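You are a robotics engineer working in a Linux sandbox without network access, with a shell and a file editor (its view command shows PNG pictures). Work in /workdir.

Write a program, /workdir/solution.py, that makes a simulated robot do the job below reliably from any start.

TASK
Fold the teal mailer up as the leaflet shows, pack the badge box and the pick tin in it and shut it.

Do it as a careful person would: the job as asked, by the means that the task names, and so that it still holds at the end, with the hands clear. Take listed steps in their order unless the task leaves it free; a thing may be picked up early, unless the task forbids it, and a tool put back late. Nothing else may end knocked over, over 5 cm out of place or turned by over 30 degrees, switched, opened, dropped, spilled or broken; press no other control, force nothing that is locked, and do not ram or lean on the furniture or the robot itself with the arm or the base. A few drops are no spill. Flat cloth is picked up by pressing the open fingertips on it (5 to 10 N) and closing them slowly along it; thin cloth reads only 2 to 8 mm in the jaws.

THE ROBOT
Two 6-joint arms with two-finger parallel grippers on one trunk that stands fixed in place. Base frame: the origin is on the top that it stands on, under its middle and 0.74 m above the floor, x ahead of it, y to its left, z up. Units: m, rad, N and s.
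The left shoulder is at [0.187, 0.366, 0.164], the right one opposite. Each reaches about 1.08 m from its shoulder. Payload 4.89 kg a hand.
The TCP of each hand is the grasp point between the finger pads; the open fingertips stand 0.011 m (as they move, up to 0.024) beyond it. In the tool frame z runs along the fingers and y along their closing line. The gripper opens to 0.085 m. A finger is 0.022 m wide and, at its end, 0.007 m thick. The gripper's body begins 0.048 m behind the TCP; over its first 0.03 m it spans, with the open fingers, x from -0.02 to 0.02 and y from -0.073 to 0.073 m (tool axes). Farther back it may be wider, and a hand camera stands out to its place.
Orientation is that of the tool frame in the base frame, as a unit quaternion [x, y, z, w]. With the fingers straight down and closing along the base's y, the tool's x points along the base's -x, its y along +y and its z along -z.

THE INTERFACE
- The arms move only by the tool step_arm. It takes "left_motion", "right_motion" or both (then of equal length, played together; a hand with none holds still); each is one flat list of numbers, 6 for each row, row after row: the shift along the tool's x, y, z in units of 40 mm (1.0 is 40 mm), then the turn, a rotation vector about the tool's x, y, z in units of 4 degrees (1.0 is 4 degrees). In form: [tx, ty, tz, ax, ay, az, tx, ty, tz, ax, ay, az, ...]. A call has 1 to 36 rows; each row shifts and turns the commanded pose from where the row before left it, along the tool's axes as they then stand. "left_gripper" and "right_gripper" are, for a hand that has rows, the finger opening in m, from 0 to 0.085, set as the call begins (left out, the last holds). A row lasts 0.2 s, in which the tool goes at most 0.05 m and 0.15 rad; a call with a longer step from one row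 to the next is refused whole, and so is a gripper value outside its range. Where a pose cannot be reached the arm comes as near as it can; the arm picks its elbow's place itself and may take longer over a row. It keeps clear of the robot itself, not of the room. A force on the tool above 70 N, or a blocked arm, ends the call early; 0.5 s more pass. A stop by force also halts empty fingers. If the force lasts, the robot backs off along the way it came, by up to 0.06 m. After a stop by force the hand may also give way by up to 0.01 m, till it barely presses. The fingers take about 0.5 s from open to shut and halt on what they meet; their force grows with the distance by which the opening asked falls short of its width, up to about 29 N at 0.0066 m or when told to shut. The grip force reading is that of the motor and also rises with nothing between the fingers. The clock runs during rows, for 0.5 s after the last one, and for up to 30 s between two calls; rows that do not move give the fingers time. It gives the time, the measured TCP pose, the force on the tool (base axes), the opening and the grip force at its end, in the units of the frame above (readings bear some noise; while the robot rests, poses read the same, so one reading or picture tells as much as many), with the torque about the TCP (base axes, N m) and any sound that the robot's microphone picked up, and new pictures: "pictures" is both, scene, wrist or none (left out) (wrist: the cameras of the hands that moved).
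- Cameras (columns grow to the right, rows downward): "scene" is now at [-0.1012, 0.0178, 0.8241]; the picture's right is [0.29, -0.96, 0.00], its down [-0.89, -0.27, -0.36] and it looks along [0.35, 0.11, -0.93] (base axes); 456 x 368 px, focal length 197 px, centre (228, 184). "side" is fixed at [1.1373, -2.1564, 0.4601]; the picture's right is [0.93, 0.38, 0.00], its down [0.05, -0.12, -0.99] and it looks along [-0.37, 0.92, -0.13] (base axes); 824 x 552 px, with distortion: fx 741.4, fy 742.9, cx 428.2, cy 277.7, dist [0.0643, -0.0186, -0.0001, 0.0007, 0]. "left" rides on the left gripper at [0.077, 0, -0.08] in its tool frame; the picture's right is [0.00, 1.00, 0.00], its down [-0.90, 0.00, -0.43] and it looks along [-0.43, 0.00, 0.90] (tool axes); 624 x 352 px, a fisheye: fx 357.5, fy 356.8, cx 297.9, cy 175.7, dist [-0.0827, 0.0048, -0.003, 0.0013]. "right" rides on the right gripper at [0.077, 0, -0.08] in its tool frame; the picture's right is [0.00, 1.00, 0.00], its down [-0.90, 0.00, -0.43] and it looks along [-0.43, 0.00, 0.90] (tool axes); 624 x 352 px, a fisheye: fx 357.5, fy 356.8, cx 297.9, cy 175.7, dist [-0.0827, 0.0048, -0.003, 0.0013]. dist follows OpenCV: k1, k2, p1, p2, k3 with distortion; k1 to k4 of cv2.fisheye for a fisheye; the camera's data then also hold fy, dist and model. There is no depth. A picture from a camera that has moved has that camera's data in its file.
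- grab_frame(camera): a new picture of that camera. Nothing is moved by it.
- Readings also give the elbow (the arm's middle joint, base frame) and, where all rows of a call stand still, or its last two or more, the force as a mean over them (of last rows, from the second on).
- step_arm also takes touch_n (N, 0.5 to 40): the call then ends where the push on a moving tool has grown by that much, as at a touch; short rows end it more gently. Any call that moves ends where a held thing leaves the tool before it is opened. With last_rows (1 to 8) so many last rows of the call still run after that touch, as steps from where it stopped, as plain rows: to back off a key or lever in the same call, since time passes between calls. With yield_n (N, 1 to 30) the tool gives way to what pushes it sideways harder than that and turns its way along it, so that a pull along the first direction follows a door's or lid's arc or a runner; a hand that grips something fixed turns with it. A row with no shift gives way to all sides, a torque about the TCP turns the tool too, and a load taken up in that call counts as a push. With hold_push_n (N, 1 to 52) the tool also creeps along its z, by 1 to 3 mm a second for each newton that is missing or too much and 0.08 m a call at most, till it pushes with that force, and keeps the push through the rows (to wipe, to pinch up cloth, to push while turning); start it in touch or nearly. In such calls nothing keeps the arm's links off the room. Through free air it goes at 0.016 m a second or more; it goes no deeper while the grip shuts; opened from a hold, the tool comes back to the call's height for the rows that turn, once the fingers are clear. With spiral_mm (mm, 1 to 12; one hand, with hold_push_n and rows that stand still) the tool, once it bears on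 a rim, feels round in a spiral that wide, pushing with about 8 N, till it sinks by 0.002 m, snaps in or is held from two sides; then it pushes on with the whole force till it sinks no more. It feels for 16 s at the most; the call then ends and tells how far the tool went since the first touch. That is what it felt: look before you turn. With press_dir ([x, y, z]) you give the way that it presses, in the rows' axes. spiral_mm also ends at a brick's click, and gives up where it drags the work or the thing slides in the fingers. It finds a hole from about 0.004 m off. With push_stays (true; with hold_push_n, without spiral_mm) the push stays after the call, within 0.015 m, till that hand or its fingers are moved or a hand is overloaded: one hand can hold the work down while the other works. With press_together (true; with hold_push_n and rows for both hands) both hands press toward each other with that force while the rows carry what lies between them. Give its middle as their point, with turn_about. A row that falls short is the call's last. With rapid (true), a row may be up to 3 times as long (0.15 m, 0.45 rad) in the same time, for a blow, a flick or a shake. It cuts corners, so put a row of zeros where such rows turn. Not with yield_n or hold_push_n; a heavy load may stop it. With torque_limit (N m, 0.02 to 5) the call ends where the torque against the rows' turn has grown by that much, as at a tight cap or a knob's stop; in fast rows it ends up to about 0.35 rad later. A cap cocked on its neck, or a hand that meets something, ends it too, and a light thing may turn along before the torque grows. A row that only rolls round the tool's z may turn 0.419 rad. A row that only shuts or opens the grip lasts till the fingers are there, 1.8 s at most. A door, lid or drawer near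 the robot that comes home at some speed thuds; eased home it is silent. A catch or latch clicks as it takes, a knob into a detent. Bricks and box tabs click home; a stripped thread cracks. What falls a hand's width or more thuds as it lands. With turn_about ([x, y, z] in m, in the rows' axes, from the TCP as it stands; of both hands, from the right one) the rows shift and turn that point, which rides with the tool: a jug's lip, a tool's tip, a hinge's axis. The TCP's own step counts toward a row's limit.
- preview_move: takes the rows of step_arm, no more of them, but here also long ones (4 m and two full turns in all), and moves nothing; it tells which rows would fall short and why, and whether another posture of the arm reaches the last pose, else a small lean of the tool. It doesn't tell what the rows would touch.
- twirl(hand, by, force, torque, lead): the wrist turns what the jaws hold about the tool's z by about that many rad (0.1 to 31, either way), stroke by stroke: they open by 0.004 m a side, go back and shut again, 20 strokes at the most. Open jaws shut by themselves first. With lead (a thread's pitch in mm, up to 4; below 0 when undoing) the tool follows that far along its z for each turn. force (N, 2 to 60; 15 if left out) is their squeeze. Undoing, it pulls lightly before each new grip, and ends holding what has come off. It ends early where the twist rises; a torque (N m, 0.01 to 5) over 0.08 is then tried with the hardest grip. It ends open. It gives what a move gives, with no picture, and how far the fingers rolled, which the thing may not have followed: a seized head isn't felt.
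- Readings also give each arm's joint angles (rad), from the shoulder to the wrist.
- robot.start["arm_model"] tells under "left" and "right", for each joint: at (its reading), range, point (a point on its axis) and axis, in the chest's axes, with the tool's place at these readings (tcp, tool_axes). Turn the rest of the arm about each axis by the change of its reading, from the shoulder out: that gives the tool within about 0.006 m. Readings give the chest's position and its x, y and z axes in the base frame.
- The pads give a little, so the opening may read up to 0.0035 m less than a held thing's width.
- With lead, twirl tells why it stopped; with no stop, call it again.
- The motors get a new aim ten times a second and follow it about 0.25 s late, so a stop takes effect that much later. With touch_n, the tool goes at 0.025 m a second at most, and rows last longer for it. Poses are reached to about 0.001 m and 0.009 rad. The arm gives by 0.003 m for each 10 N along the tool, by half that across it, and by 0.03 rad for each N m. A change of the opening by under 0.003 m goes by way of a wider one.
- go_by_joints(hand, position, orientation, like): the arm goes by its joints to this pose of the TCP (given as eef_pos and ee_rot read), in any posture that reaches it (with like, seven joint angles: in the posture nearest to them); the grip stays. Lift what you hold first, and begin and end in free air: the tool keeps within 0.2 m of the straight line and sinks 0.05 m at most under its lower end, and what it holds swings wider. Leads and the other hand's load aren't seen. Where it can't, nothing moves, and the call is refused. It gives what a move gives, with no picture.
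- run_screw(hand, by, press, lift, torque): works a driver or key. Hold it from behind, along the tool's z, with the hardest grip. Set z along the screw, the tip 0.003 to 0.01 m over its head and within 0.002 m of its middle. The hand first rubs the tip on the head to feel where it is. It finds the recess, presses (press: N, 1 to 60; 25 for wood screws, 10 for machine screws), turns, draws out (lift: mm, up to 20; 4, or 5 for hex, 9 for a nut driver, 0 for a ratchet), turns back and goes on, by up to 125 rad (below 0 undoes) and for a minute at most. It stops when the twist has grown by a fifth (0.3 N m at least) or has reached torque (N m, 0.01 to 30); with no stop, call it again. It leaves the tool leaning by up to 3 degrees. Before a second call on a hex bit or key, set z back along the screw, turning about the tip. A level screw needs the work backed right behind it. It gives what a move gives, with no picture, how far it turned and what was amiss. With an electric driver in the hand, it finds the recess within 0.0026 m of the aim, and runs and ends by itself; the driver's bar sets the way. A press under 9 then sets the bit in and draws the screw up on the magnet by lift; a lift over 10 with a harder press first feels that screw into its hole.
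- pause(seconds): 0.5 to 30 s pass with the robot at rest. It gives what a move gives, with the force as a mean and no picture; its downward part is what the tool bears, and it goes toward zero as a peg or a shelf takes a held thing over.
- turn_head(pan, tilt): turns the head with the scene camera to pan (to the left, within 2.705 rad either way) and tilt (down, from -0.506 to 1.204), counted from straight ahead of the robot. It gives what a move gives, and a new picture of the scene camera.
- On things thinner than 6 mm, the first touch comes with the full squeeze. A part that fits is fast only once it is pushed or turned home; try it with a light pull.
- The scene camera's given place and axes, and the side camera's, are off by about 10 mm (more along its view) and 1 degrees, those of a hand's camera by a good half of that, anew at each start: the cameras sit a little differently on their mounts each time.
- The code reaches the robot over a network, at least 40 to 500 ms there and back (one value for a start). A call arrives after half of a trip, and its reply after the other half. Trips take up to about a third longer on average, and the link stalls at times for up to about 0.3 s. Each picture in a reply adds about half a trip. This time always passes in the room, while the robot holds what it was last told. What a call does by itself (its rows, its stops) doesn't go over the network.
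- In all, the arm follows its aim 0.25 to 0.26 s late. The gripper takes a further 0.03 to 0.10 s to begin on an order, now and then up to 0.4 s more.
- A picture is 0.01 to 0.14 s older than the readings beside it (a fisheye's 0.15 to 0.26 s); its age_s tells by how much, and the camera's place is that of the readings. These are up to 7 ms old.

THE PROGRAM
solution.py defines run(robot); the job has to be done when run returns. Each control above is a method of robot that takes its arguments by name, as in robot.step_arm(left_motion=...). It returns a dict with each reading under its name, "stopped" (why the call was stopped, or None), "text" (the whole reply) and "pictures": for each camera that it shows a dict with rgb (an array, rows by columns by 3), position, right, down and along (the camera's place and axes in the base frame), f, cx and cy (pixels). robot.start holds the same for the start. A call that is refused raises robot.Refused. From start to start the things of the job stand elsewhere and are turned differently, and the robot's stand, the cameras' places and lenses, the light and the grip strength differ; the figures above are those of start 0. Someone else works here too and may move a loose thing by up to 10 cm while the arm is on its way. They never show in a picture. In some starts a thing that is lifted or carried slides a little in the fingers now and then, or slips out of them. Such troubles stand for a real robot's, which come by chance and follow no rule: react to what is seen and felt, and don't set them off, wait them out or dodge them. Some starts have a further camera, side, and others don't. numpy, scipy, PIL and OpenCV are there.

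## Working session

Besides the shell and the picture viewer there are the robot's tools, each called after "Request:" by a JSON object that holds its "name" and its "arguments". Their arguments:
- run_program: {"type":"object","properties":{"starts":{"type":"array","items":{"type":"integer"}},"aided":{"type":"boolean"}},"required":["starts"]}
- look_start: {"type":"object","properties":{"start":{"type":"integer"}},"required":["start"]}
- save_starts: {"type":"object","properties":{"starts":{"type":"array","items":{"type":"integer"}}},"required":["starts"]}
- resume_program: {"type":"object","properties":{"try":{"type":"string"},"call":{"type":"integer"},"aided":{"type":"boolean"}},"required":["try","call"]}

Start 0 reads:
time_s: 0.0
left_eef_pos: [0.3861, 0.8412, 0.3096]
left_ee_rot: [0.0, 1.0, 0.0, 0.0]
left_force: [-0.8, 0.2, 0.3]
left_torque: [0.03, -0.02, 0.0]
left_finger_gap: 0.0851
left_gripper_force: 0.0
left_joint angles: [-1.166, 0.059, 0.0, 1.606, 1.665, 1.571, -1.166]
left_elbow: [0.0764, 0.4374, 0.5916]
right_eef_pos: [0.5375, -0.1611, 0.2906]
right_ee_rot: [0.0, 1.0, 0.0, 0.0]
right_force: [0.3, -0.7, 0.6]
right_torque: [0.0, 0.01, 0.02]
right_finger_gap: 0.085
right_gripper_force: 0.1
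right_joint angles: [0.248, 0.091, 0.0, 1.62, 1.71, 1.571, 0.248]
right_elbow: [0.0993, -0.4048, 0.5869]
chest position: [0.0001, -0.0, 0.1639]
chest axes: [[1.0, 0.0, 0.0], [0.0, 1.0, 0.0], [0.0, 0.0, 1.0]]
head pan, tilt: [0.295, 1.201]
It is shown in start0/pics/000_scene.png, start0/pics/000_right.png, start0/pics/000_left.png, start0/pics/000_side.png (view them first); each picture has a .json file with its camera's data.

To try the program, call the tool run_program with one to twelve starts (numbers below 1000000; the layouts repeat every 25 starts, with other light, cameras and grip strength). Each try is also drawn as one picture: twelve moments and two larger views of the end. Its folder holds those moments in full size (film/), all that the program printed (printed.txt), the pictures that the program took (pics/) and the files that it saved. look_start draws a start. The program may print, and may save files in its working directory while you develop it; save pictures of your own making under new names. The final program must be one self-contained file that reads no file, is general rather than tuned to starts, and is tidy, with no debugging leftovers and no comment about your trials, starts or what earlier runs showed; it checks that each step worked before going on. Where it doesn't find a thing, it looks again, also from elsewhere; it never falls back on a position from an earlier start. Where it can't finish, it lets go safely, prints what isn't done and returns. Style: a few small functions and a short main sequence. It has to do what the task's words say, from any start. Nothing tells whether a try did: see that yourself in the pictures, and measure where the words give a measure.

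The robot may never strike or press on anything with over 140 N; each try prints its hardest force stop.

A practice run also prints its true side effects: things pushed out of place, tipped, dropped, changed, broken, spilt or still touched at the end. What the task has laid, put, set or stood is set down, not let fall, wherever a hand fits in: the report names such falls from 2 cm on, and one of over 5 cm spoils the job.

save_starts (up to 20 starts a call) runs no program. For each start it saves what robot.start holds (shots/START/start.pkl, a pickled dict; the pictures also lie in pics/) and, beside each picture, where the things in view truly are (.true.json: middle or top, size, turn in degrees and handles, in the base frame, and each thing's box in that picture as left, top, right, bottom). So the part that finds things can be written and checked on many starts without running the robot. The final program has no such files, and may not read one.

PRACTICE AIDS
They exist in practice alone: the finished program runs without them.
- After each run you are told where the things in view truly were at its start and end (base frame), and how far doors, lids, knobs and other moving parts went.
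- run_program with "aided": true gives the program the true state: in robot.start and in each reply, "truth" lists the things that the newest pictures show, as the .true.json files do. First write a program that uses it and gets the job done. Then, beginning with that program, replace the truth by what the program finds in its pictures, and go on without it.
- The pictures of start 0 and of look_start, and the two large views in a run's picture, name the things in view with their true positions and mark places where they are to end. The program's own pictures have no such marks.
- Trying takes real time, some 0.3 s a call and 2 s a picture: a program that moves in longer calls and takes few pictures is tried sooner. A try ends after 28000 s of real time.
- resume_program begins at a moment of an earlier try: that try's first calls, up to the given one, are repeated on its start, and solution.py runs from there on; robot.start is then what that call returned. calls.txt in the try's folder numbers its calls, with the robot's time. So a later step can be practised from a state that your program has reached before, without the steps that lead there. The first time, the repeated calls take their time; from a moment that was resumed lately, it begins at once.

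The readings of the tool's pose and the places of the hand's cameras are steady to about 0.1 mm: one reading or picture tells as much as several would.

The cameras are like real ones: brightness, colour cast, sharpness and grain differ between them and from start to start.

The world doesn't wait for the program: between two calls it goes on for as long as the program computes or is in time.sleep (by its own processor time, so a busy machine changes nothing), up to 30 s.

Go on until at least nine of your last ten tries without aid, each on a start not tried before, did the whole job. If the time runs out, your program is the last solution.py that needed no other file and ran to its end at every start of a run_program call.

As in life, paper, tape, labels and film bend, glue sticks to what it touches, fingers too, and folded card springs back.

```bash
cd /workdir; ls -laR . | head -50; for f in start0/pics/*.json; do echo $f; cat $f; echo; done; nproc; free -g; python3 -c "import sys; print(sys.version)"; pip list 2>/dev/null
```

```text
.:
total 16
drwxr-xr-x  4 agent agent 4096 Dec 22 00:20 .
drwxr-xr-x 22 root  root  4096 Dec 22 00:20 ..
drwxr-xr-x  2 agent agent 4096 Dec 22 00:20 pics
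drwxr-xr-x  3 agent agent 4096 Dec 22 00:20 start0

./pics:
total 8
drwxr-xr-x 2 agent agent 4096 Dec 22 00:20 .
drwxr-xr-x 4 agent agent 4096 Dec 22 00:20 ..

./start0:
total 12
drwxr-xr-x 3 agent agent 4096 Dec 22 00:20 .
drwxr-xr-x 4 agent agent 4096 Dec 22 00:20 ..
drwxr-xr-x 2 agent agent 4096 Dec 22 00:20 pics

./start0/pics:
total 1468
drwxr-xr-x 2 agent agent   4096 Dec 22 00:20 .
drwxr-xr-x 3 agent agent   4096 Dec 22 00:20 ..
-rw-r--r-- 1 agent agent    269 Jan  1  1970 000_left.json
-rw-r--r-- 1 agent agent 283122 Jan  1  1970 000_left.png
-rw-r--r-- 1 agent agent    274 Jan  1  1970 000_right.json
-rw-r--r-- 1 agent agent 300529 Jan  1  1970 000_right.png
-rw-r--r-- 1 agent agent    197 Jan  1  1970 000_scene.json
-rw-r--r-- 1 agent agent 306585 Jan  1  1970 000_scene.png
-rw-r--r-- 1 agent agent    277 Jan  1  1970 000_side.json
-rw-r--r-- 1 agent agent 578337 Jan  1  1970 000_side.png
start0/pics/000_left.json
{"position": [0.3092, 0.8404, 0.3903], "right": [-0.0005, 1.0, -0.0002], "down": [0.9023, 0.0004, 0.4311], "along": [0.4311, 0.0, -0.9023], "f": 357.5, "cx": 297.9, "cy": 175.7, "fy": 356.8, "dist": [-0.0827, 0.0048, -0.003, 0.0013], "model": "fisheye", "age_s": 0.198}
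start0/pics/000_right.json
{"position": [0.4603, -0.1614, 0.3702], "right": [-0.0001, 1.0, -0.0005], "down": [0.9023, 0.0002, 0.4311], "along": [0.4311, -0.0004, -0.9023], "f": 357.5, "cx": 297.9, "cy": 175.7, "fy": 356.8, "dist": [-0.0827, 0.0048, -0.003, 0.0013], "model": "fisheye", "age_s": 0.184}
start0/pics/000_scene.json
{"position": [-0.1012, 0.0178, 0.8241], "right": [0.2902, -0.957, 0.0], "down": [-0.8919, -0.2705, -0.3624], "along": [0.3468, 0.1052, -0.932], "f": 197.3, "cx": 228.0, "cy": 184.0, "age_s": 0.106}
start0/pics/000_side.json
{"position": [1.1373, -2.1564, 0.4601], "right": [0.9269, 0.3753, 0.0], "down": [0.0483, -0.1192, -0.9917], "along": [-0.3722, 0.9192, -0.1286], "f": 741.4, "cx": 428.2, "cy": 277.7, "fy": 742.9, "dist": [0.0643, -0.0186, -0.0001, 0.0007, 0], "model": "radial", "age_s": 0.098}
2
               total        used        free      shared  buff/cache   available
Mem:               3           0           3           0           0           3
Swap:              0           0           0
3.13.15 (main, Aug  5 2026, 12:25:43) [GCC 15.3.0]
```

View /workdir/start0/pics/000_scene.png

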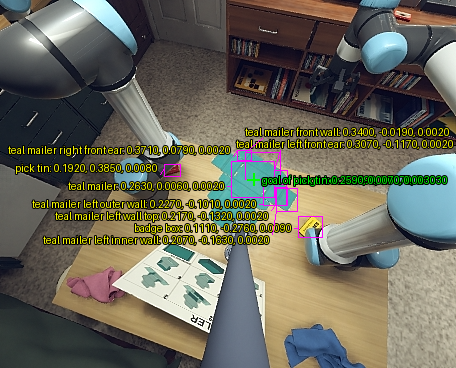

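View /workdir/start0/pics/000_right.png

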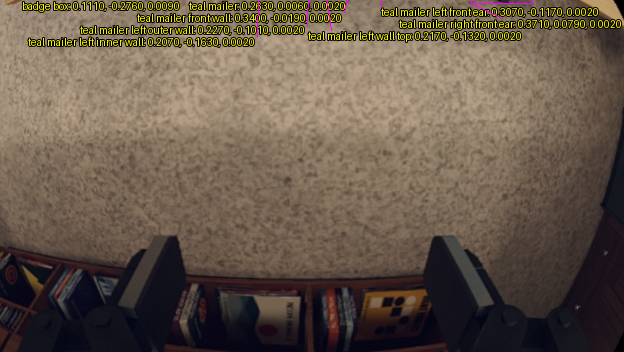

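View /workdir/start0/pics/000_left.png

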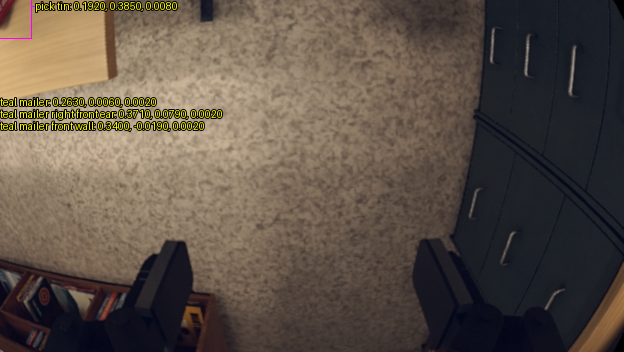

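View /workdir/start0/pics/000_side.png

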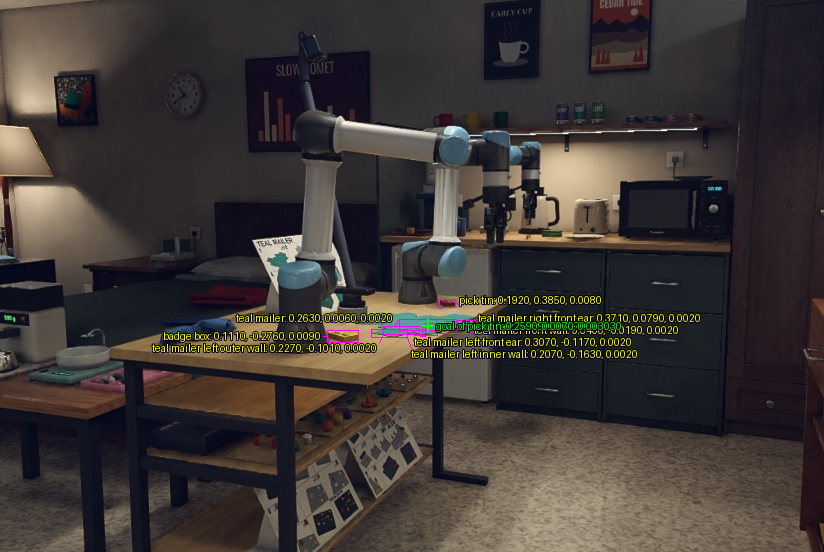

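Request:
{"name": "save_starts", "arguments": {"starts": [0,1,2,3,4,5,6,7,8,9,10,11,12]}}

```text
shots/0: start.pkl, pics/000_scene.true.json, pics/000_right.true.json, pics/000_left.true.json, pics/000_side.true.json
shots/1: start.pkl, pics/000_scene.true.json, pics/000_right.true.json, pics/000_left.true.json, pics/000_side.true.json
shots/2: start.pkl, pics/000_scene.true.json, pics/000_right.true.json, pics/000_left.true.json, pics/000_side.true.json
shots/3: start.pkl, pics/000_scene.true.json, pics/000_right.true.json, pics/000_left.true.json, pics/000_side.true.json
shots/4: start.pkl, pics/000_scene.true.json, pics/000_right.true.json, pics/000_left.true.json, pics/000_side.true.json
shots/5: start.pkl, pics/000_scene.true.json, pics/000_right.true.json, pics/000_left.true.json, pics/000_side.true.json
shots/6: start.pkl, pics/000_scene.true.json, pics/000_right.true.json, pics/000_left.true.json, pics/000_side.true.json
shots/7: start.pkl, pics/000_scene.true.json, pics/000_right.true.json, pics/000_left.true.json, pics/000_side.true.json
shots/8: start.pkl, pics/000_scene.true.json, pics/000_right.true.json, pics/000_left.true.json, pics/000_side.true.json
shots/9: start.pkl, pics/000_scene.true.json, pics/000_right.true.json, pics/000_left.true.json, pics/000_side.true.json
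shots/10: start.pkl, pics/000_scene.true.json, pics/000_right.true.json, pics/000_left.true.json, pics/000_side.true.json
shots/11: start.pkl, pics/000_scene.true.json, pics/000_right.true.json, pics/000_left.true.json, pics/000_side.true.json
shots/12: start.pkl, pics/000_scene.true.json, pics/000_right.true.json, pics/000_left.true.json, pics/000_side.true.json
```

Request:
{"name": "look_start", "arguments": {"start": 1}}

```text
time_s: 0.0
left_eef_pos: [0.2015, 0.7584, 0.2529]
left_ee_rot: [0.0, 1.0, 0.0, 0.0]
left_force: [0.2, 0.8, 0.3]
left_torque: [-0.03, 0.0, 0.0]
left_finger_gap: 0.0852
left_gripper_force: 0.0
left_joint angles: [-1.548, -0.346, 0.0, 2.093, 1.747, 1.571, -1.548]
left_elbow: [0.0629, 0.274, 0.5646]
right_eef_pos: [0.5592, -0.0452, 0.251]
right_ee_rot: [0.0, 1.0, 0.0, 0.0]
right_force: [-0.2, -1.1, -0.1]
right_torque: [0.03, 0.02, 0.01]
right_finger_gap: 0.0851
right_gripper_force: 0.1
right_joint angles: [0.428, 0.298, 0.0, 1.47, 1.77, 1.571, 0.428]
right_elbow: [0.172, -0.3651, 0.5696]
chest position: [0.0001, 0.0002, 0.164]
chest axes: [[1.0, 0.0, 0.0], [0.0, 1.0, 0.0], [0.0, 0.0, 1.0]]
pictures: runs/002_start1/pics/000_scene.png, runs/002_start1/pics/000_right.png, runs/002_start1/pics/000_left.png, runs/002_start1/pics/000_side.png
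```

```bash
cd /workdir; ls -R shots/0 runs; cat shots/0/pics/000_scene.true.json; echo; cat shots/0/pics/000_side.true.json; python3 -c "
import pickle
s=pickle.load(open('shots/0/start.pkl','rb'))
for k,v in s.items():
    if k=='pictures':
        for c,p in v.items(): print(c,{a:(b if a!='rgb' else b.shape) for a,b in p.items()})
    else: print(k,repr(v))
"
```

```text
runs:
002_start1

runs/002_start1:
pics

runs/002_start1/pics:
000_left.json
000_left.png
000_right.json
000_right.png
000_scene.json
000_scene.png
000_side.json
000_side.png

shots/0:
pics
start.pkl

shots/0/pics:
000_left.json
000_left.png
000_left.true.json
000_right.json
000_right.png
000_right.true.json
000_scene.json
000_scene.png
000_scene.true.json
000_side.json
000_side.png
000_side.true.json
{"time_s": 0.0, "things": [{"name": "teal mailer", "centre": [0.263, 0.006, 0.002], "size": [0.166, 0.105, 0.003], "yaw": 72.0, "tilt": 0, "foot_top_z": [0.0, 0.003], "box": [231, 161, 274, 197]}, {"name": "badge box", "centre": [0.111, -0.276, 0.009], "size": [0.092, 0.05, 0.017], "yaw": 151.0, "tilt": 0, "foot_top_z": [0.0, 0.017], "box": [298, 216, 322, 237]}, {"name": "teal mailer inside", "top": [0.259, 0.007, 0.003], "size": [0.122, 0.078], "yaw": 72.0}, {"name": "pick tin", "centre": [0.192, 0.385, 0.008], "size": [0.075, 0.046, 0.016], "yaw": -56.0, "tilt": 0, "foot_top_z": [0.0, 0.016], "box": [164, 164, 180, 176]}, {"name": "teal mailer left front ear", "centre": [0.307, -0.117, 0.002], "handles": [[0.298, -0.132, 0.002]], "moves": "turns", "axis": [-0.95, 0.31, 0.0], "pivot": [0.316, -0.096, 0.002], "now": -0.0, "shut_open": [90.0, 0.0], "box": [274, 170, 287, 184]}, {"name": "teal mailer front wall", "centre": [0.34, -0.019, 0.002], "moves": "turns", "axis": [-0.31, -0.95, 0.0], "pivot": [0.312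, -0.01, 0.002], "now": -0.0, "shut_open": [90.0, 0.0], "box": [245, 152, 280, 179]}, {"name": "teal mailer right front ear", "centre": [0.371, 0.079, 0.002], "handles": [[0.373, 0.096, 0.002]], "moves": "turns", "axis": [0.95, -0.31, 0.0], "pivot": [0.366, 0.056, 0.002], "now": -0.0, "shut_open": [90.0, 0.0], "box": [237, 150, 251, 160]}, {"name": "teal mailer left outer wall", "centre": [0.227, -0.101, 0.002], "moves": "turns", "axis": [-0.95, 0.31, 0.0], "pivot": [0.236, -0.073, 0.002], "now": -0.0, "shut_open": [90.0, 0.0], "box": [263, 179, 286, 205]}, {"name": "teal mailer left wall top", "centre": [0.217, -0.132, 0.002], "moves": "turns", "axis": [-0.95, 0.31, 0.0], "pivot": [0.218, -0.129, 0.002], "now": 0.0, "shut_open": [90.0, 0.0], "box": [275, 187, 287, 205]}, {"name": "teal mailer left inner wall", "centre": [0.207, -0.163, 0.002], "handles": [[0.2, -0.183, 0.002]], "moves": "turns", "axis": [-0.95, 0.31, 0.0], "pivot": [0.216, -0.135, 0.002], "now": 0.0, "shut_open": [90.0, 0.0], "box": [276, 188, 297, 211]}]}
{"time_s": 0.0, "things": [{"name": "teal mailer", "centre": [0.263, 0.006, 0.002], "size": [0.166, 0.105, 0.003], "yaw": 72.0, "tilt": 0, "foot_top_z": [0.0, 0.003], "box": [399, 319, 456, 330]}, {"name": "badge box", "centre": [0.111, -0.276, 0.009], "size": [0.092, 0.05, 0.017], "yaw": 151.0, "tilt": 0, "foot_top_z": [0.0, 0.017], "box": [327, 330, 358, 342]}, {"name": "teal mailer inside", "top": [0.259, 0.007, 0.003], "size": [0.122, 0.078], "yaw": 72.0}, {"name": "pick tin", "centre": [0.192, 0.385, 0.008], "size": [0.075, 0.046, 0.016], "yaw": -56.0, "tilt": 0, "foot_top_z": [0.0, 0.016], "box": [439, 299, 455, 307]}, {"name": "teal mailer left front ear", "centre": [0.307, -0.117, 0.002], "handles": [[0.298, -0.132, 0.002]], "moves": "turns",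 "axis": [-0.95, 0.31, 0.0], "pivot": [0.316, -0.096, 0.002], "now": -0.0, "shut_open": [90.0, 0.0], "box": [414, 330, 437, 335]}, {"name": "teal mailer front wall", "centre": [0.34, -0.019, 0.002], "moves": "turns", "axis": [-0.31, -0.95, 0.0], "pivot": [0.312, -0.01, 0.002], "now": -0.0, "shut_open": [90.0, 0.0], "box": [425, 323, 470, 333]}, {"name": "teal mailer right front ear", "centre": [0.371, 0.079, 0.002], "handles": [[0.373, 0.096, 0.002]], "moves": "turns", "axis": [0.95, -0.31, 0.0], "pivot": [0.366, 0.056, 0.002], "now": -0.0, "shut_open": [90.0, 0.0], "box": [457, 320, 474, 325]}, {"name": "teal mailer left outer wall", "centre": [0.227, -0.101, 0.002], "moves": "turns", "axis": [-0.95, 0.31, 0.0], "pivot": [0.236, -0.073, 0.002], "now": -0.0, "shut_open": [90.0, 0.0], "box": [383, 326, 422, 334]}, {"name": "teal mailer left wall top", "centre": [0.217, -0.132, 0.002], "moves": "turns", "axis": [-0.95, 0.31, 0.0], "pivot": [0.218, -0.129, 0.002], "now": 0.0, "shut_open": [90.0, 0.0]}, {"name": "teal mailer left inner wall", "centre": [0.207, -0.163, 0.002], "handles": [[0.2, -0.183, 0.002]], "moves": "turns", "axis": [-0.95, 0.31, 0.0], "pivot": [0.216, -0.135, 0.002], "now": 0.0, "shut_open": [90.0, 0.0], "box": [371, 329, 407, 337]}]}stopped None
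text 'time_s: 0.0\nleft_eef_pos: [0.3861, 0.8412, 0.3096]\nleft_ee_rot: [0.0, 1.0, 0.0, 0.0]\nleft_force: [-0.8, 0.2, 0.3]\nleft_torque: [0.03, -0.02, 0.0]\nleft_finger_gap: 0.0851\nleft_gripper_force: 0.0\nleft_joint angles: [-1.166, 0.059, 0.0, 1.606, 1.665, 1.571, -1.166]\nleft_elbow: [0.0764, 0.4374, 0.5916]\nright_eef_pos: [0.5375, -0.1611, 0.2906]\nright_ee_rot: [0.0, 1.0, 0.0, 0.0]\nright_force: [0.3, -0.7, 0.6]\nright_torque: [0.0, 0.01, 0.02]\nright_finger_gap: 0.085\nright_gripper_force: 0.1\nright_joint angles: [0.248, 0.091, 0.0, 1.62, 1.71, 1.571, 0.248]\nright_elbow: [0.0993, -0.4048, 0.5869]\nchest position: [0.0001, -0.0, 0.1639]\nchest axes: [[1.0, 0.0, 0.0], [0.0, 1.0, 0.0], [0.0, 0.0, 1.0]]\nhead pan, tilt: [0.295, 1.201]'
time_s 0.0
left_eef_pos [0.3861, 0.8412, 0.3096]
left_ee_rot [0.0, 1.0, 0.0, 0.0]
left_force [-0.8, 0.2, 0.3]
left_torque [0.03, -0.02, 0.0]
left_finger_gap 0.0851
left_gripper_force 0.0
left_joint angles [-1.166, 0.059, 0.0, 1.606, 1.665, 1.571, -1.166]
left_elbow [0.0764, 0.4374, 0.5916]
right_eef_pos [0.5375, -0.1611, 0.2906]
right_ee_rot [0.0, 1.0, 0.0, 0.0]
right_force [0.3, -0.7, 0.6]
right_torque [0.0, 0.01, 0.02]
right_finger_gap 0.085
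right_gripper_force 0.1
right_joint angles [0.248, 0.091, 0.0, 1.62, 1.71, 1.571, 0.248]
right_elbow [0.0993, -0.4048, 0.5869]
chest position [0.0001, -0.0, 0.1639]
chest axes [[1.0, 0.0, 0.0], [0.0, 1.0, 0.0], [0.0, 0.0, 1.0]]
head pan, tilt [0.295, 1.201]
scene {'position': array([-0.1012,  0.0178,  0.8241]), 'right': array([ 0.2902, -0.957 ,  0.    ]), 'down': array([-0.8919, -0.2705, -0.3624]), 'along': array([ 0.3468,  0.1052, -0.932 ]), 'f': 197.3, 'cx': 228.0, 'cy': 184.0, 'age_s': 0.106, 'rgb': (368, 456, 3)}
right {'position': array([ 0.4603, -0.1614,  0.3702]), 'right': array([-1.e-04,  1.e+00, -5.e-04]), 'down': array([9.023e-01, 2.000e-04, 4.311e-01]), 'along': array([ 4.311e-01, -4.000e-04, -9.023e-01]), 'f': 357.5, 'cx': 297.9, 'cy': 175.7, 'fy': 356.8, 'dist': array([-0.0827,  0.0048, -0.003 ,  0.0013]), 'model': 'fisheye', 'age_s': 0.184, 'rgb': (352, 624, 3)}
left {'position': array([0.3092, 0.8404, 0.3903]), 'right': array([-5.e-04,  1.e+00, -2.e-04]), 'down': array([9.023e-01, 4.000e-04, 4.311e-01]), 'along': array([ 0.4311,  0.    , -0.9023]), 'f': 357.5, 'cx': 297.9, 'cy': 175.7, 'fy': 356.8, 'dist': array([-0.0827,  0.0048, -0.003 ,  0.0013]), 'model': 'fisheye', 'age_s': 0.198, 'rgb': (352, 624, 3)}
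side {'position': array([ 1.1373, -2.1564,  0.4601]), 'right': array([0.9269, 0.3753, 0.    ]), 'down': array([ 0.0483, -0.1192, -0.9917]), 'along': array([-0.3722,  0.9192, -0.1286]), 'f': 741.4, 'cx': 428.2, 'cy': 277.7, 'fy': 742.9, 'dist': array([ 0.0643, -0.0186, -0.0001,  0.0007,  0.    ]), 'model': 'radial', 'age_s': 0.098, 'rgb': (552, 824, 3)}
arm_model {'left': {'at': [-1.16605, 0.05952, 0.0, 1.60518, 1.66452, 1.5708, -1.16605], 'range': [[-2.96706, 2.96706], [-1.65806, 1.95477], [0.0, 0.0], [0.03491, 2.86234], [-1.15192, 4.76475], [-2.96706, 2.96706], [-3.05433, 3.05433]], 'point': [[0.06, 0.42, 0.0], [0.1868, 0.3656, 0.0], [0.1868, 0.3656, 0.0], [0.0764, 0.4404, 0.4243], [0.2301, 0.7992, 0.3876], [0.3468, 0.7492, 0.3876], [0.3862, 0.8411, 0.2875]], 'axis': [[0.0, 0.0, -1.0], [-0.9192, 0.3939, 0.0], [0.0, 0.0, 0.0], [-0.9192, 0.3939, 0.0], [0.9192, -0.3939, 0.0], [0.3939, 0.9192, -0.0001], [0.0, 0.0001, 1.0]], 'slides': [False, False, False, False, False, False, False], 'tcp': [0.3862, 0.8411, 0.1455], 'tool_axes': [[-1.0, 0.0, 0.0], [0.0, 1.0, -0.0001], [0.0, -0.0001, -1.0]]}, 'right': {'at': [0.24784, 0.09006, 0.0, 1.62019, 1.71042, 1.5708, 0.24784], 'range': [[-2.96706, 2.96706], [-1.65806, 1.95477], [0.0, 0.0], [0.03491, 2.86234], [-1.15192, 4.76475], [-2.96706, 2.96706], [-3.05433, 3.05433]], 'point': [[0.06, -0.42, 0.0], [0.0262, -0.2862, 0.0], [0.0262, -0.2862, 0.0], [0.0954, -0.4038, 0.4233], [0.4717, -0.3086, 0.3688], [0.4405, -0.1855, 0.3688], [0.5375, -0.161, 0.2688]], 'axis': [[0.0, 0.0, 1.0], [-0.2453, 0.9695, 0.0], [0.0, 0.0, 0.0], [-0.2453, 0.9695, 0.0], [0.2453, -0.9695, 0.0], [-0.9695, -0.2453, 0.0], [0.0, 0.0, -1.0]], 'slides': [False, False, False, False, False, False, False], 'tcp': [0.5375, -0.161, 0.1268], 'tool_axes': [[-1.0, 0.0, 0.0],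 [0.0, 1.0, 0.0], [0.0, 0.0, -1.0]]}}
```

```bash
cd /workdir; mkdir -p tmp; python3 -c "
import pickle, numpy as np, cv2
ims=[]
for i in range(12):
    s=pickle.load(open(f'shots/{i}/start.pkl','rb'))
    ims.append(s['pictures']['scene']['rgb'])
    print(i, list(s['pictures']), s['head pan, tilt'], s['left_eef_pos'], s['right_eef_pos'], s['pictures']['scene']['position'], s['pictures']['scene']['rgb'].shape, s['pictures']['scene']['f'],s['pictures']['left']['rgb'].shape, s['pictures']['left']['f'])
"
python3 -c "
import json
for i in range(13):
    t=json.load(open(f'/workdir/shots/{i}/pics/000_scene.true.json'))
    print(i)
    for th in t['things']:
        if 'moves' not in th: print('   ',th['name'],th.get('centre',th.get('top')),th['size'],th['yaw'])
        else: print('      ',th['name'],th['centre'],th['pivot'],th.get('handles'),th['axis'],th['shut_open'])
"
```

```text
0 ['scene', 'right', 'left', 'side'] [0.295, 1.201] [0.3861, 0.8412, 0.3096] [0.5375, -0.1611, 0.2906] [-0.1012  0.0178  0.8241] (368, 456, 3) 197.3 (352, 624, 3) 357.5
0
    teal mailer [0.263, 0.006, 0.002] [0.166, 0.105, 0.003] 72.0
    badge box [0.111, -0.276, 0.009] [0.092, 0.05, 0.017] 151.0
    teal mailer inside [0.259, 0.007, 0.003] [0.122, 0.078] 72.0
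    pick tin [0.192, 0.385, 0.008] [0.075, 0.046, 0.016] -56.0
       teal mailer left front ear [0.307, -0.117, 0.002] [0.316, -0.096, 0.002] [[0.298, -0.132, 0.002]] [-0.95, 0.31, 0.0] [90.0, 0.0]
       teal mailer front wall [0.34, -0.019, 0.002] [0.312, -0.01, 0.002] None [-0.31, -0.95, 0.0] [90.0, 0.0]
       teal mailer right front ear [0.371, 0.079, 0.002] [0.366, 0.056, 0.002] [[0.373, 0.096, 0.002]] [0.95, -0.31, 0.0] [90.0, 0.0]
       teal mailer left outer wall [0.227, -0.101, 0.002] [0.236, -0.073, 0.002] None [-0.95, 0.31, 0.0] [90.0, 0.0]
       teal mailer left wall top [0.217, -0.132, 0.002] [0.218, -0.129, 0.002] None [-0.95, 0.31, 0.0] [90.0, 0.0]
       teal mailer left inner wall [0.207, -0.163, 0.002] [0.216, -0.135, 0.002] [[0.2, -0.183, 0.002]] [-0.95, 0.31, 0.0] [90.0, 0.0]
1
    teal mailer [0.214, 0.048, 0.002] [0.166, 0.105, 0.003] 105.0
    badge box [0.108, -0.251, 0.009] [0.092, 0.05, 0.017] 53.0
    teal mailer inside [0.21, 0.047, 0.003] [0.122, 0.078] 105.0
    pick tin [0.208, 0.393, 0.008] [0.075, 0.046, 0.016] -4.0
       teal mailer left front ear [0.319, -0.029, 0.002] [0.315, -0.007, 0.002] [[0.32, -0.047, 0.002]] [-0.96, -0.27, 0.0] [90.0, 0.0]
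       teal mailer front wall [0.292, 0.07, 0.002] [0.264, 0.062, 0.002] None [0.27, -0.96, 0.0] [90.0, 0.0]
       teal mailer left inner wall [0.261, -0.123, 0.002] [0.253, -0.095, 0.002] [[0.267, -0.144, 0.002]] [-0.96, -0.27, 0.0] [90.0, 0.0]
       teal mailer left wall top [0.253, -0.092, 0.002] [0.252, -0.089, 0.002] None [-0.96, -0.27, 0.0] [90.0, 0.0]
       teal mailer left outer wall [0.244, -0.061, 0.002] [0.236, -0.032, 0.002] None [-0.96, -0.27, 0.0] [90.0, 0.0]
       teal mailer right front ear [0.264, 0.169, 0.002] [0.272, 0.147, 0.002] [[0.256, 0.185, 0.002]] [0.96, 0.27, 0.0] [90.0, 0.0]
2
    teal mailer [0.337, 0.056, 0.002] [0.166, 0.105, 0.003] 78.0
    badge box [0.228, -0.35, 0.009] [0.092, 0.05, 0.017] 106.0
    teal mailer inside [0.333, 0.056, 0.003] [0.122, 0.078] 78.0
    pick tin [0.235, 0.315, 0.008] [0.075, 0.046, 0.016] 58.0
       teal mailer right inner wall [0.374, 0.23, 0.002] [0.368, 0.201, 0.002] [[0.379, 0.251, 0.002]] [0.98, -0.21, 0.0] [90.0, 0.0]
       teal mailer right front ear [0.437, 0.139, 0.002] [0.435, 0.116, 0.002] [[0.437, 0.157, 0.002]] [0.98, -0.21, 0.0] [90.0, 0.0]
       teal mailer right wall top [0.368, 0.198, 0.002] [0.367, 0.195, 0.002] None [0.98, -0.21, 0.0] [90.0, 0.0]
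       teal mailer left front ear [0.394, -0.062, 0.002] [0.401, -0.04, 0.002] [[0.387, -0.078, 0.002]] [-0.98, 0.21, 0.0] [90.0, 0.0]
       teal mailer right outer wall [0.361, 0.166, 0.002] [0.355, 0.137, 0.002] None [0.98, -0.21, 0.0] [90.0, 0.0]
       teal mailer front wall [0.417, 0.038, 0.002] [0.388, 0.045, 0.002] None [-0.21, -0.98, 0.0] [90.0, 0.0]
       teal mailer right back ear [0.28, 0.173, 0.002] [0.273, 0.151, 0.002] [[0.287, 0.189, 0.002]] [0.98, -0.21, 0.0] [90.0, 0.0]
       teal mailer left wall top [0.307, -0.087, 0.002] [0.307, -0.084, 0.002] None [-0.98, 0.21, 0.0] [90.0, 0.0]
       teal mailer left inner wall [0.3, -0.119, 0.002] [0.306, -0.09, 0.002] [[0.295, -0.139, 0.002]] [-0.98, 0.21, 0.0] [90.0, 0.0]
       teal mailer left outer wall [0.313, -0.055, 0.002] [0.32, -0.026, 0.002] None [-0.98, 0.21, 0.0] [90.0, 0.0]
3
    teal mailer [0.221, 0.157, 0.002] [0.166, 0.105, 0.003] 71.0
    badge box [0.151, -0.234, 0.009] [0.092, 0.05, 0.017] -153.0
    teal mailer inside [0.217, 0.158, 0.003] [0.122, 0.078] 71.0
    pick tin [0.21, 0.399, 0.008] [0.075, 0.046, 0.016] -170.0
       teal mailer front wall [0.298, 0.131, 0.002] [0.271, 0.14, 0.002] None [-0.33, -0.95, 0.0] [90.0, 0.0]
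       teal mailer left front ear [0.264, 0.034, 0.002] [0.273, 0.055, 0.002] [[0.254, 0.018, 0.002]] [-0.95, 0.33, 0.0] [90.0, 0.0]
       teal mailer right front ear [0.331, 0.228, 0.002] [0.325, 0.206, 0.002] [[0.333, 0.246, 0.002]] [0.95, -0.33, 0.0] [90.0, 0.0]
       teal mailer left outer wall [0.184, 0.05, 0.002] [0.194, 0.078, 0.002] None [-0.95, 0.33, 0.0] [90.0, 0.0]
       teal mailer left wall top [0.174, 0.019, 0.002] [0.175, 0.023, 0.002] None [-0.95, 0.33, 0.0] [90.0, 0.0]
       teal mailer left inner wall [0.163, -0.011, 0.002] [0.172, 0.016, 0.002] [[0.156, -0.031, 0.002]] [-0.95, 0.33, 0.0] [90.0, 0.0]
4
    teal mailer [0.301, 0.001, 0.002] [0.166, 0.105, 0.003] 112.0
    badge box [0.221, -0.269, 0.009] [0.092, 0.05, 0.017] -117.0
    teal mailer inside [0.297, 0.0, 0.003] [0.122, 0.078] 112.0
    pick tin [0.378, 0.355, 0.008] [0.075, 0.046, 0.016] -39.0
       teal mailer left inner wall [0.369, -0.163, 0.002] [0.358, -0.136, 0.002] [[0.377, -0.183, 0.002]] [-0.92, -0.38, 0.0] [90.0, 0.0]
       teal mailer left front ear [0.415, -0.063, 0.002] [0.408, -0.041, 0.002] [[0.418, -0.081, 0.002]] [-0.92, -0.38, 0.0] [90.0, 0.0]
       teal mailer left wall top [0.357, -0.133, 0.002] [0.355, -0.13, 0.002] None [-0.92, -0.38, 0.0] [90.0, 0.0]
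       teal mailer left outer wall [0.344, -0.103, 0.002] [0.333, -0.076, 0.002] None [-0.92, -0.38, 0.0] [90.0, 0.0]
       teal mailer left back ear [0.266, -0.124, 0.002] [0.255, -0.104, 0.002] [[0.276, -0.139, 0.002]] [-0.92, -0.38, 0.0] [90.0, 0.0]
       teal mailer front wall [0.377, 0.033, 0.002] [0.35, 0.021, 0.002] None [0.38, -0.92, 0.0] [90.0, 0.0]
5
    teal mailer [0.269, 0.132, 0.002] [0.166, 0.105, 0.003] 125.0
    badge box [0.173, -0.259, 0.009] [0.092, 0.05, 0.017] 168.0
    teal mailer inside [0.266, 0.129, 0.003] [0.122, 0.078] 125.0
    pick tin [0.264, 0.398, 0.008] [0.075, 0.046, 0.016] -71.0
       teal mailer left inner wall [0.371, -0.015, 0.002] [0.354, 0.009, 0.002] [[0.383, -0.032, 0.002]] [-0.82, -0.57, 0.0] [90.0, 0.0]
       teal mailer left front ear [0.394, 0.093, 0.002] [0.383, 0.113, 0.002] [[0.401, 0.077, 0.002]] [-0.82, -0.57, 0.0] [90.0, 0.0]
       teal mailer left wall top [0.353, 0.012, 0.002] [0.351, 0.015, 0.002] None [-0.82, -0.57, 0.0] [90.0, 0.0]
       teal mailer left outer wall [0.334, 0.039, 0.002] [0.317, 0.063, 0.002] None [-0.82, -0.57, 0.0] [90.0, 0.0]
       teal mailer front wall [0.336, 0.178, 0.002] [0.313, 0.162, 0.002] None [0.57, -0.82, 0.0] [90.0, 0.0]
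       teal mailer left back ear [0.262, 0.001, 0.002] [0.247, 0.019, 0.002] [[0.275, -0.011, 0.002]] [-0.82, -0.57, 0.0] [90.0, 0.0]
6
    teal mailer [0.266, 0.124, 0.002] [0.166, 0.105, 0.003] 79.0
    badge box [0.267, -0.244, 0.009] [0.092, 0.05, 0.017] -136.0
    teal mailer inside [0.262, 0.124, 0.003] [0.122, 0.078] 79.0
    pick tin [0.204, 0.389, 0.008] [0.075, 0.046, 0.016] -61.0
       teal mailer left front ear [0.326, 0.008, 0.002] [0.333, 0.03, 0.002] [[0.319, -0.009, 0.002]] [-0.98, 0.19, 0.0] [90.0, 0.0]
       teal mailer front wall [0.347, 0.109, 0.002] [0.318, 0.114, 0.002] None [-0.19, -0.98, 0.0] [90.0, 0.0]
       teal mailer left outer wall [0.245, 0.013, 0.002] [0.251, 0.042, 0.002] None [-0.98, 0.19, 0.0] [90.0, 0.0]
       teal mailer left wall top [0.239, -0.02, 0.002] [0.24, -0.016, 0.002] None [-0.98, 0.19, 0.0] [90.0, 0.0]
       teal mailer right front ear [0.365, 0.21, 0.002] [0.363, 0.187, 0.002] [[0.364, 0.228, 0.002]] [0.98, -0.19, 0.0] [90.0, 0.0]
       teal mailer left inner wall [0.233, -0.051, 0.002] [0.239, -0.023, 0.002] [[0.229, -0.072, 0.002]] [-0.98, 0.19, 0.0] [90.0, 0.0]
       teal mailer right outer wall [0.287, 0.235, 0.002] [0.282, 0.206, 0.002] None [0.98, -0.19, 0.0] [90.0, 0.0]
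7
    teal mailer [0.26, -0.001, 0.002] [0.166, 0.105, 0.003] 97.0
    badge box [0.138, -0.275, 0.009] [0.092, 0.05, 0.017] -149.0
    teal mailer inside [0.257, -0.002, 0.003] [0.122, 0.078] 97.0
    pick tin [0.171, 0.342, 0.008] [0.075, 0.046, 0.016] -4.0
       teal mailer left front ear [0.354, -0.093, 0.002] [0.353, -0.07, 0.002] [[0.352, -0.11, 0.002]] [-0.99, -0.13, 0.0] [90.0, 0.0]
       teal mailer left inner wall [0.284, -0.178, 0.002] [0.28, -0.149, 0.002] [[0.286, -0.199, 0.002]] [-0.99, -0.13, 0.0] [90.0, 0.0]
       teal mailer left wall top [0.279, -0.146, 0.002] [0.279, -0.142, 0.002] None [-0.99, -0.13, 0.0] [90.0, 0.0]
       teal mailer left outer wall [0.275, -0.113, 0.002] [0.271, -0.084, 0.002] None [-0.99, -0.13, 0.0] [90.0, 0.0]
       teal mailer front wall [0.341, 0.01, 0.002] [0.313, 0.006, 0.002] None [0.13, -0.99, 0.0] [90.0, 0.0]
       teal mailer left back ear [0.194, -0.114, 0.002] [0.189, -0.091, 0.002] [[0.2, -0.13, 0.002]] [-0.99, -0.13, 0.0] [90.0, 0.0]
8
    teal mailer [0.282, 0.072, 0.002] [0.166, 0.105, 0.003] 101.0
    badge box [0.181, -0.293, 0.009] [0.092, 0.05, 0.017] 105.0
    teal mailer inside [0.278, 0.071, 0.003] [0.122, 0.078] 101.0
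    pick tin [0.253, 0.346, 0.008] [0.075, 0.046, 0.016] 60.0
       teal mailer left front ear [0.381, -0.013, 0.002] [0.379, 0.01, 0.002] [[0.381, -0.031, 0.002]] [-0.98, -0.2, 0.0] [90.0, 0.0]
       teal mailer left inner wall [0.317, -0.102, 0.002] [0.312, -0.074, 0.002] [[0.322, -0.123, 0.002]] [-0.98, -0.2, 0.0] [90.0, 0.0]
       teal mailer left wall top [0.311, -0.071, 0.002] [0.31, -0.067, 0.002] None [-0.98, -0.2, 0.0] [90.0, 0.0]
       teal mailer left outer wall [0.304, -0.039, 0.002] [0.298, -0.01, 0.002] None [-0.98, -0.2, 0.0] [90.0, 0.0]
       teal mailer front wall [0.362, 0.088, 0.002] [0.333, 0.083, 0.002] None [0.2, -0.98, 0.0] [90.0, 0.0]
       teal mailer left back ear [0.223, -0.045, 0.002] [0.217, -0.023, 0.002] [[0.231, -0.061, 0.002]] [-0.98, -0.2, 0.0] [90.0, 0.0]
       teal mailer right front ear [0.34, 0.189, 0.002] [0.347, 0.167, 0.002] [[0.333, 0.205, 0.002]] [0.98, 0.2, 0.0] [90.0, 0.0]
9
    teal mailer [0.165, -0.057, 0.002] [0.166, 0.105, 0.003] 65.0
    badge box [0.203, -0.327, 0.009] [0.092, 0.05, 0.017] 0.0
    teal mailer inside [0.161, -0.055, 0.003] [0.122, 0.078] 65.0
    pick tin [0.18, 0.351, 0.008] [0.075, 0.046, 0.016] 78.0
       teal mailer right front ear [0.281, 0.002, 0.002] [0.274, -0.02, 0.002] [[0.285, 0.02, 0.002]] [0.9, -0.43, 0.0] [90.0, 0.0]
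       teal mailer right inner wall [0.241, 0.105, 0.002] [0.228, 0.078, 0.002] [[0.25, 0.124, 0.002]] [0.9, -0.43, 0.0] [90.0, 0.0]
       teal mailer right wall top [0.227, 0.075, 0.002] [0.225, 0.072, 0.002] None [0.9, -0.43, 0.0] [90.0, 0.0]
       teal mailer right outer wall [0.213, 0.046, 0.002] [0.2, 0.019, 0.002] None [0.9, -0.43, 0.0] [90.0, 0.0]
10
    teal mailer [0.193, -0.048, 0.002] [0.166, 0.105, 0.003] 66.0
    badge box [0.216, -0.325, 0.009] [0.092, 0.05, 0.017] -43.0
    teal mailer inside [0.19, -0.047, 0.003] [0.122, 0.078] 66.0
    pick tin [0.086, 0.295, 0.008] [0.075, 0.046, 0.016] -57.0
11
    teal mailer [0.058, -0.15, 0.002] [0.166, 0.105, 0.003] -83.0
    badge box [0.173, 0.27, 0.009] [0.092, 0.05, 0.017] -43.0
    teal mailer inside [0.062, -0.15, 0.003] [0.122, 0.078] -83.0
    pick tin [0.253, -0.602, 0.008] [0.075, 0.046, 0.016] -99.0
    leaflet [0.55, -0.146, 0.133] [0.42, 0.193, 0.265] -96.0
       teal mailer tuck flap [0.296, -0.122, 0.002] [0.27, -0.125, 0.002] [[0.314, -0.12, 0.002]] [0.12, -0.99, 0.0] [90.0, 0.0]
       teal mailer lid [0.219, -0.131, 0.002] [0.169, -0.137, 0.002] None [0.12, -0.99, 0.0] [90.0, 0.0]
       teal mailer left lid wing [0.209, -0.038, 0.002] [0.209, -0.06, 0.002] [[0.216, -0.016, 0.002]] [0.99, 0.12, 0.0] [90.0, 0.0]
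       teal mailer right lid wing [0.231, -0.224, 0.002] [0.226, -0.203, 0.002] [[0.244, -0.243, 0.002]] [-0.99, -0.12, 0.0] [90.0, 0.0]
       teal mailer back wall [0.14, -0.141, 0.002] [0.11, -0.144, 0.002] None [0.12, -0.99, 0.0] [90.0, 0.0]
       teal mailer left back ear [0.126, -0.039, 0.002] [0.131, -0.061, 0.002] [[0.12, -0.022, 0.002]] [0.99, 0.12, 0.0] [90.0, 0.0]Traceback (most recent call last):
  File "<string>", line 7, in <module>
    print(i, list(s['pictures']), s['head pan, tilt'], s['left_eef_pos'], s['right_eef_pos'], s['pictures']['scene']['position'], s['pictures']['scene']['rgb'].shape, s['pictures']['scene']['f'],s['pictures']['left']['rgb'].shape, s['pictures']['left']['f'])
                                  ~^^^^^^^^^^^^^^^^^^
KeyError: 'head pan, tilt'
Traceback (most recent call last):
  File "<string>", line 7, in <module>
    if 'moves' not in th: print('   ',th['name'],th.get('centre',th.get('top')),th['size'],th['yaw'])
                                                                                ~~^^^^^^^^
KeyError: 'size'
```

Request:
{"name": "save_starts", "arguments": {"starts": [13,14,15,16,17,18,19,20,21,22,23,24]}}

```text
shots/13: start.pkl, pics/000_scene.true.json, pics/000_right.true.json, pics/000_left.true.json, pics/000_side.true.json
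shots/14: start.pkl, pics/000_scene.true.json, pics/000_right.true.json, pics/000_left.true.json, pics/000_side.true.json
shots/15: start.pkl, pics/000_scene.true.json, pics/000_right.true.json, pics/000_left.true.json, pics/000_side.true.json
shots/16: start.pkl, pics/000_scene.true.json, pics/000_right.true.json, pics/000_left.true.json, pics/000_side.true.json
shots/17: start.pkl, pics/000_scene.true.json, pics/000_right.true.json, pics/000_left.true.json, pics/000_side.true.json
shots/18: start.pkl, pics/000_scene.true.json, pics/000_right.true.json, pics/000_left.true.json, pics/000_side.true.json
shots/19: start.pkl, pics/000_scene.true.json, pics/000_right.true.json, pics/000_left.true.json, pics/000_side.true.json
shots/20: start.pkl, pics/000_scene.true.json, pics/000_right.true.json, pics/000_left.true.json, pics/000_side.true.json
shots/21: start.pkl, pics/000_scene.true.json, pics/000_right.true.json, pics/000_left.true.json, pics/000_side.true.json
shots/22: start.pkl, pics/000_scene.true.json, pics/000_right.true.json, pics/000_left.true.json, pics/000_side.true.json
shots/23: start.pkl, pics/000_scene.true.json, pics/000_right.true.json, pics/000_left.true.json, pics/000_side.true.json
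shots/24: start.pkl, pics/000_scene.true.json, pics/000_right.true.json, pics/000_left.true.json, pics/000_side.true.json
```

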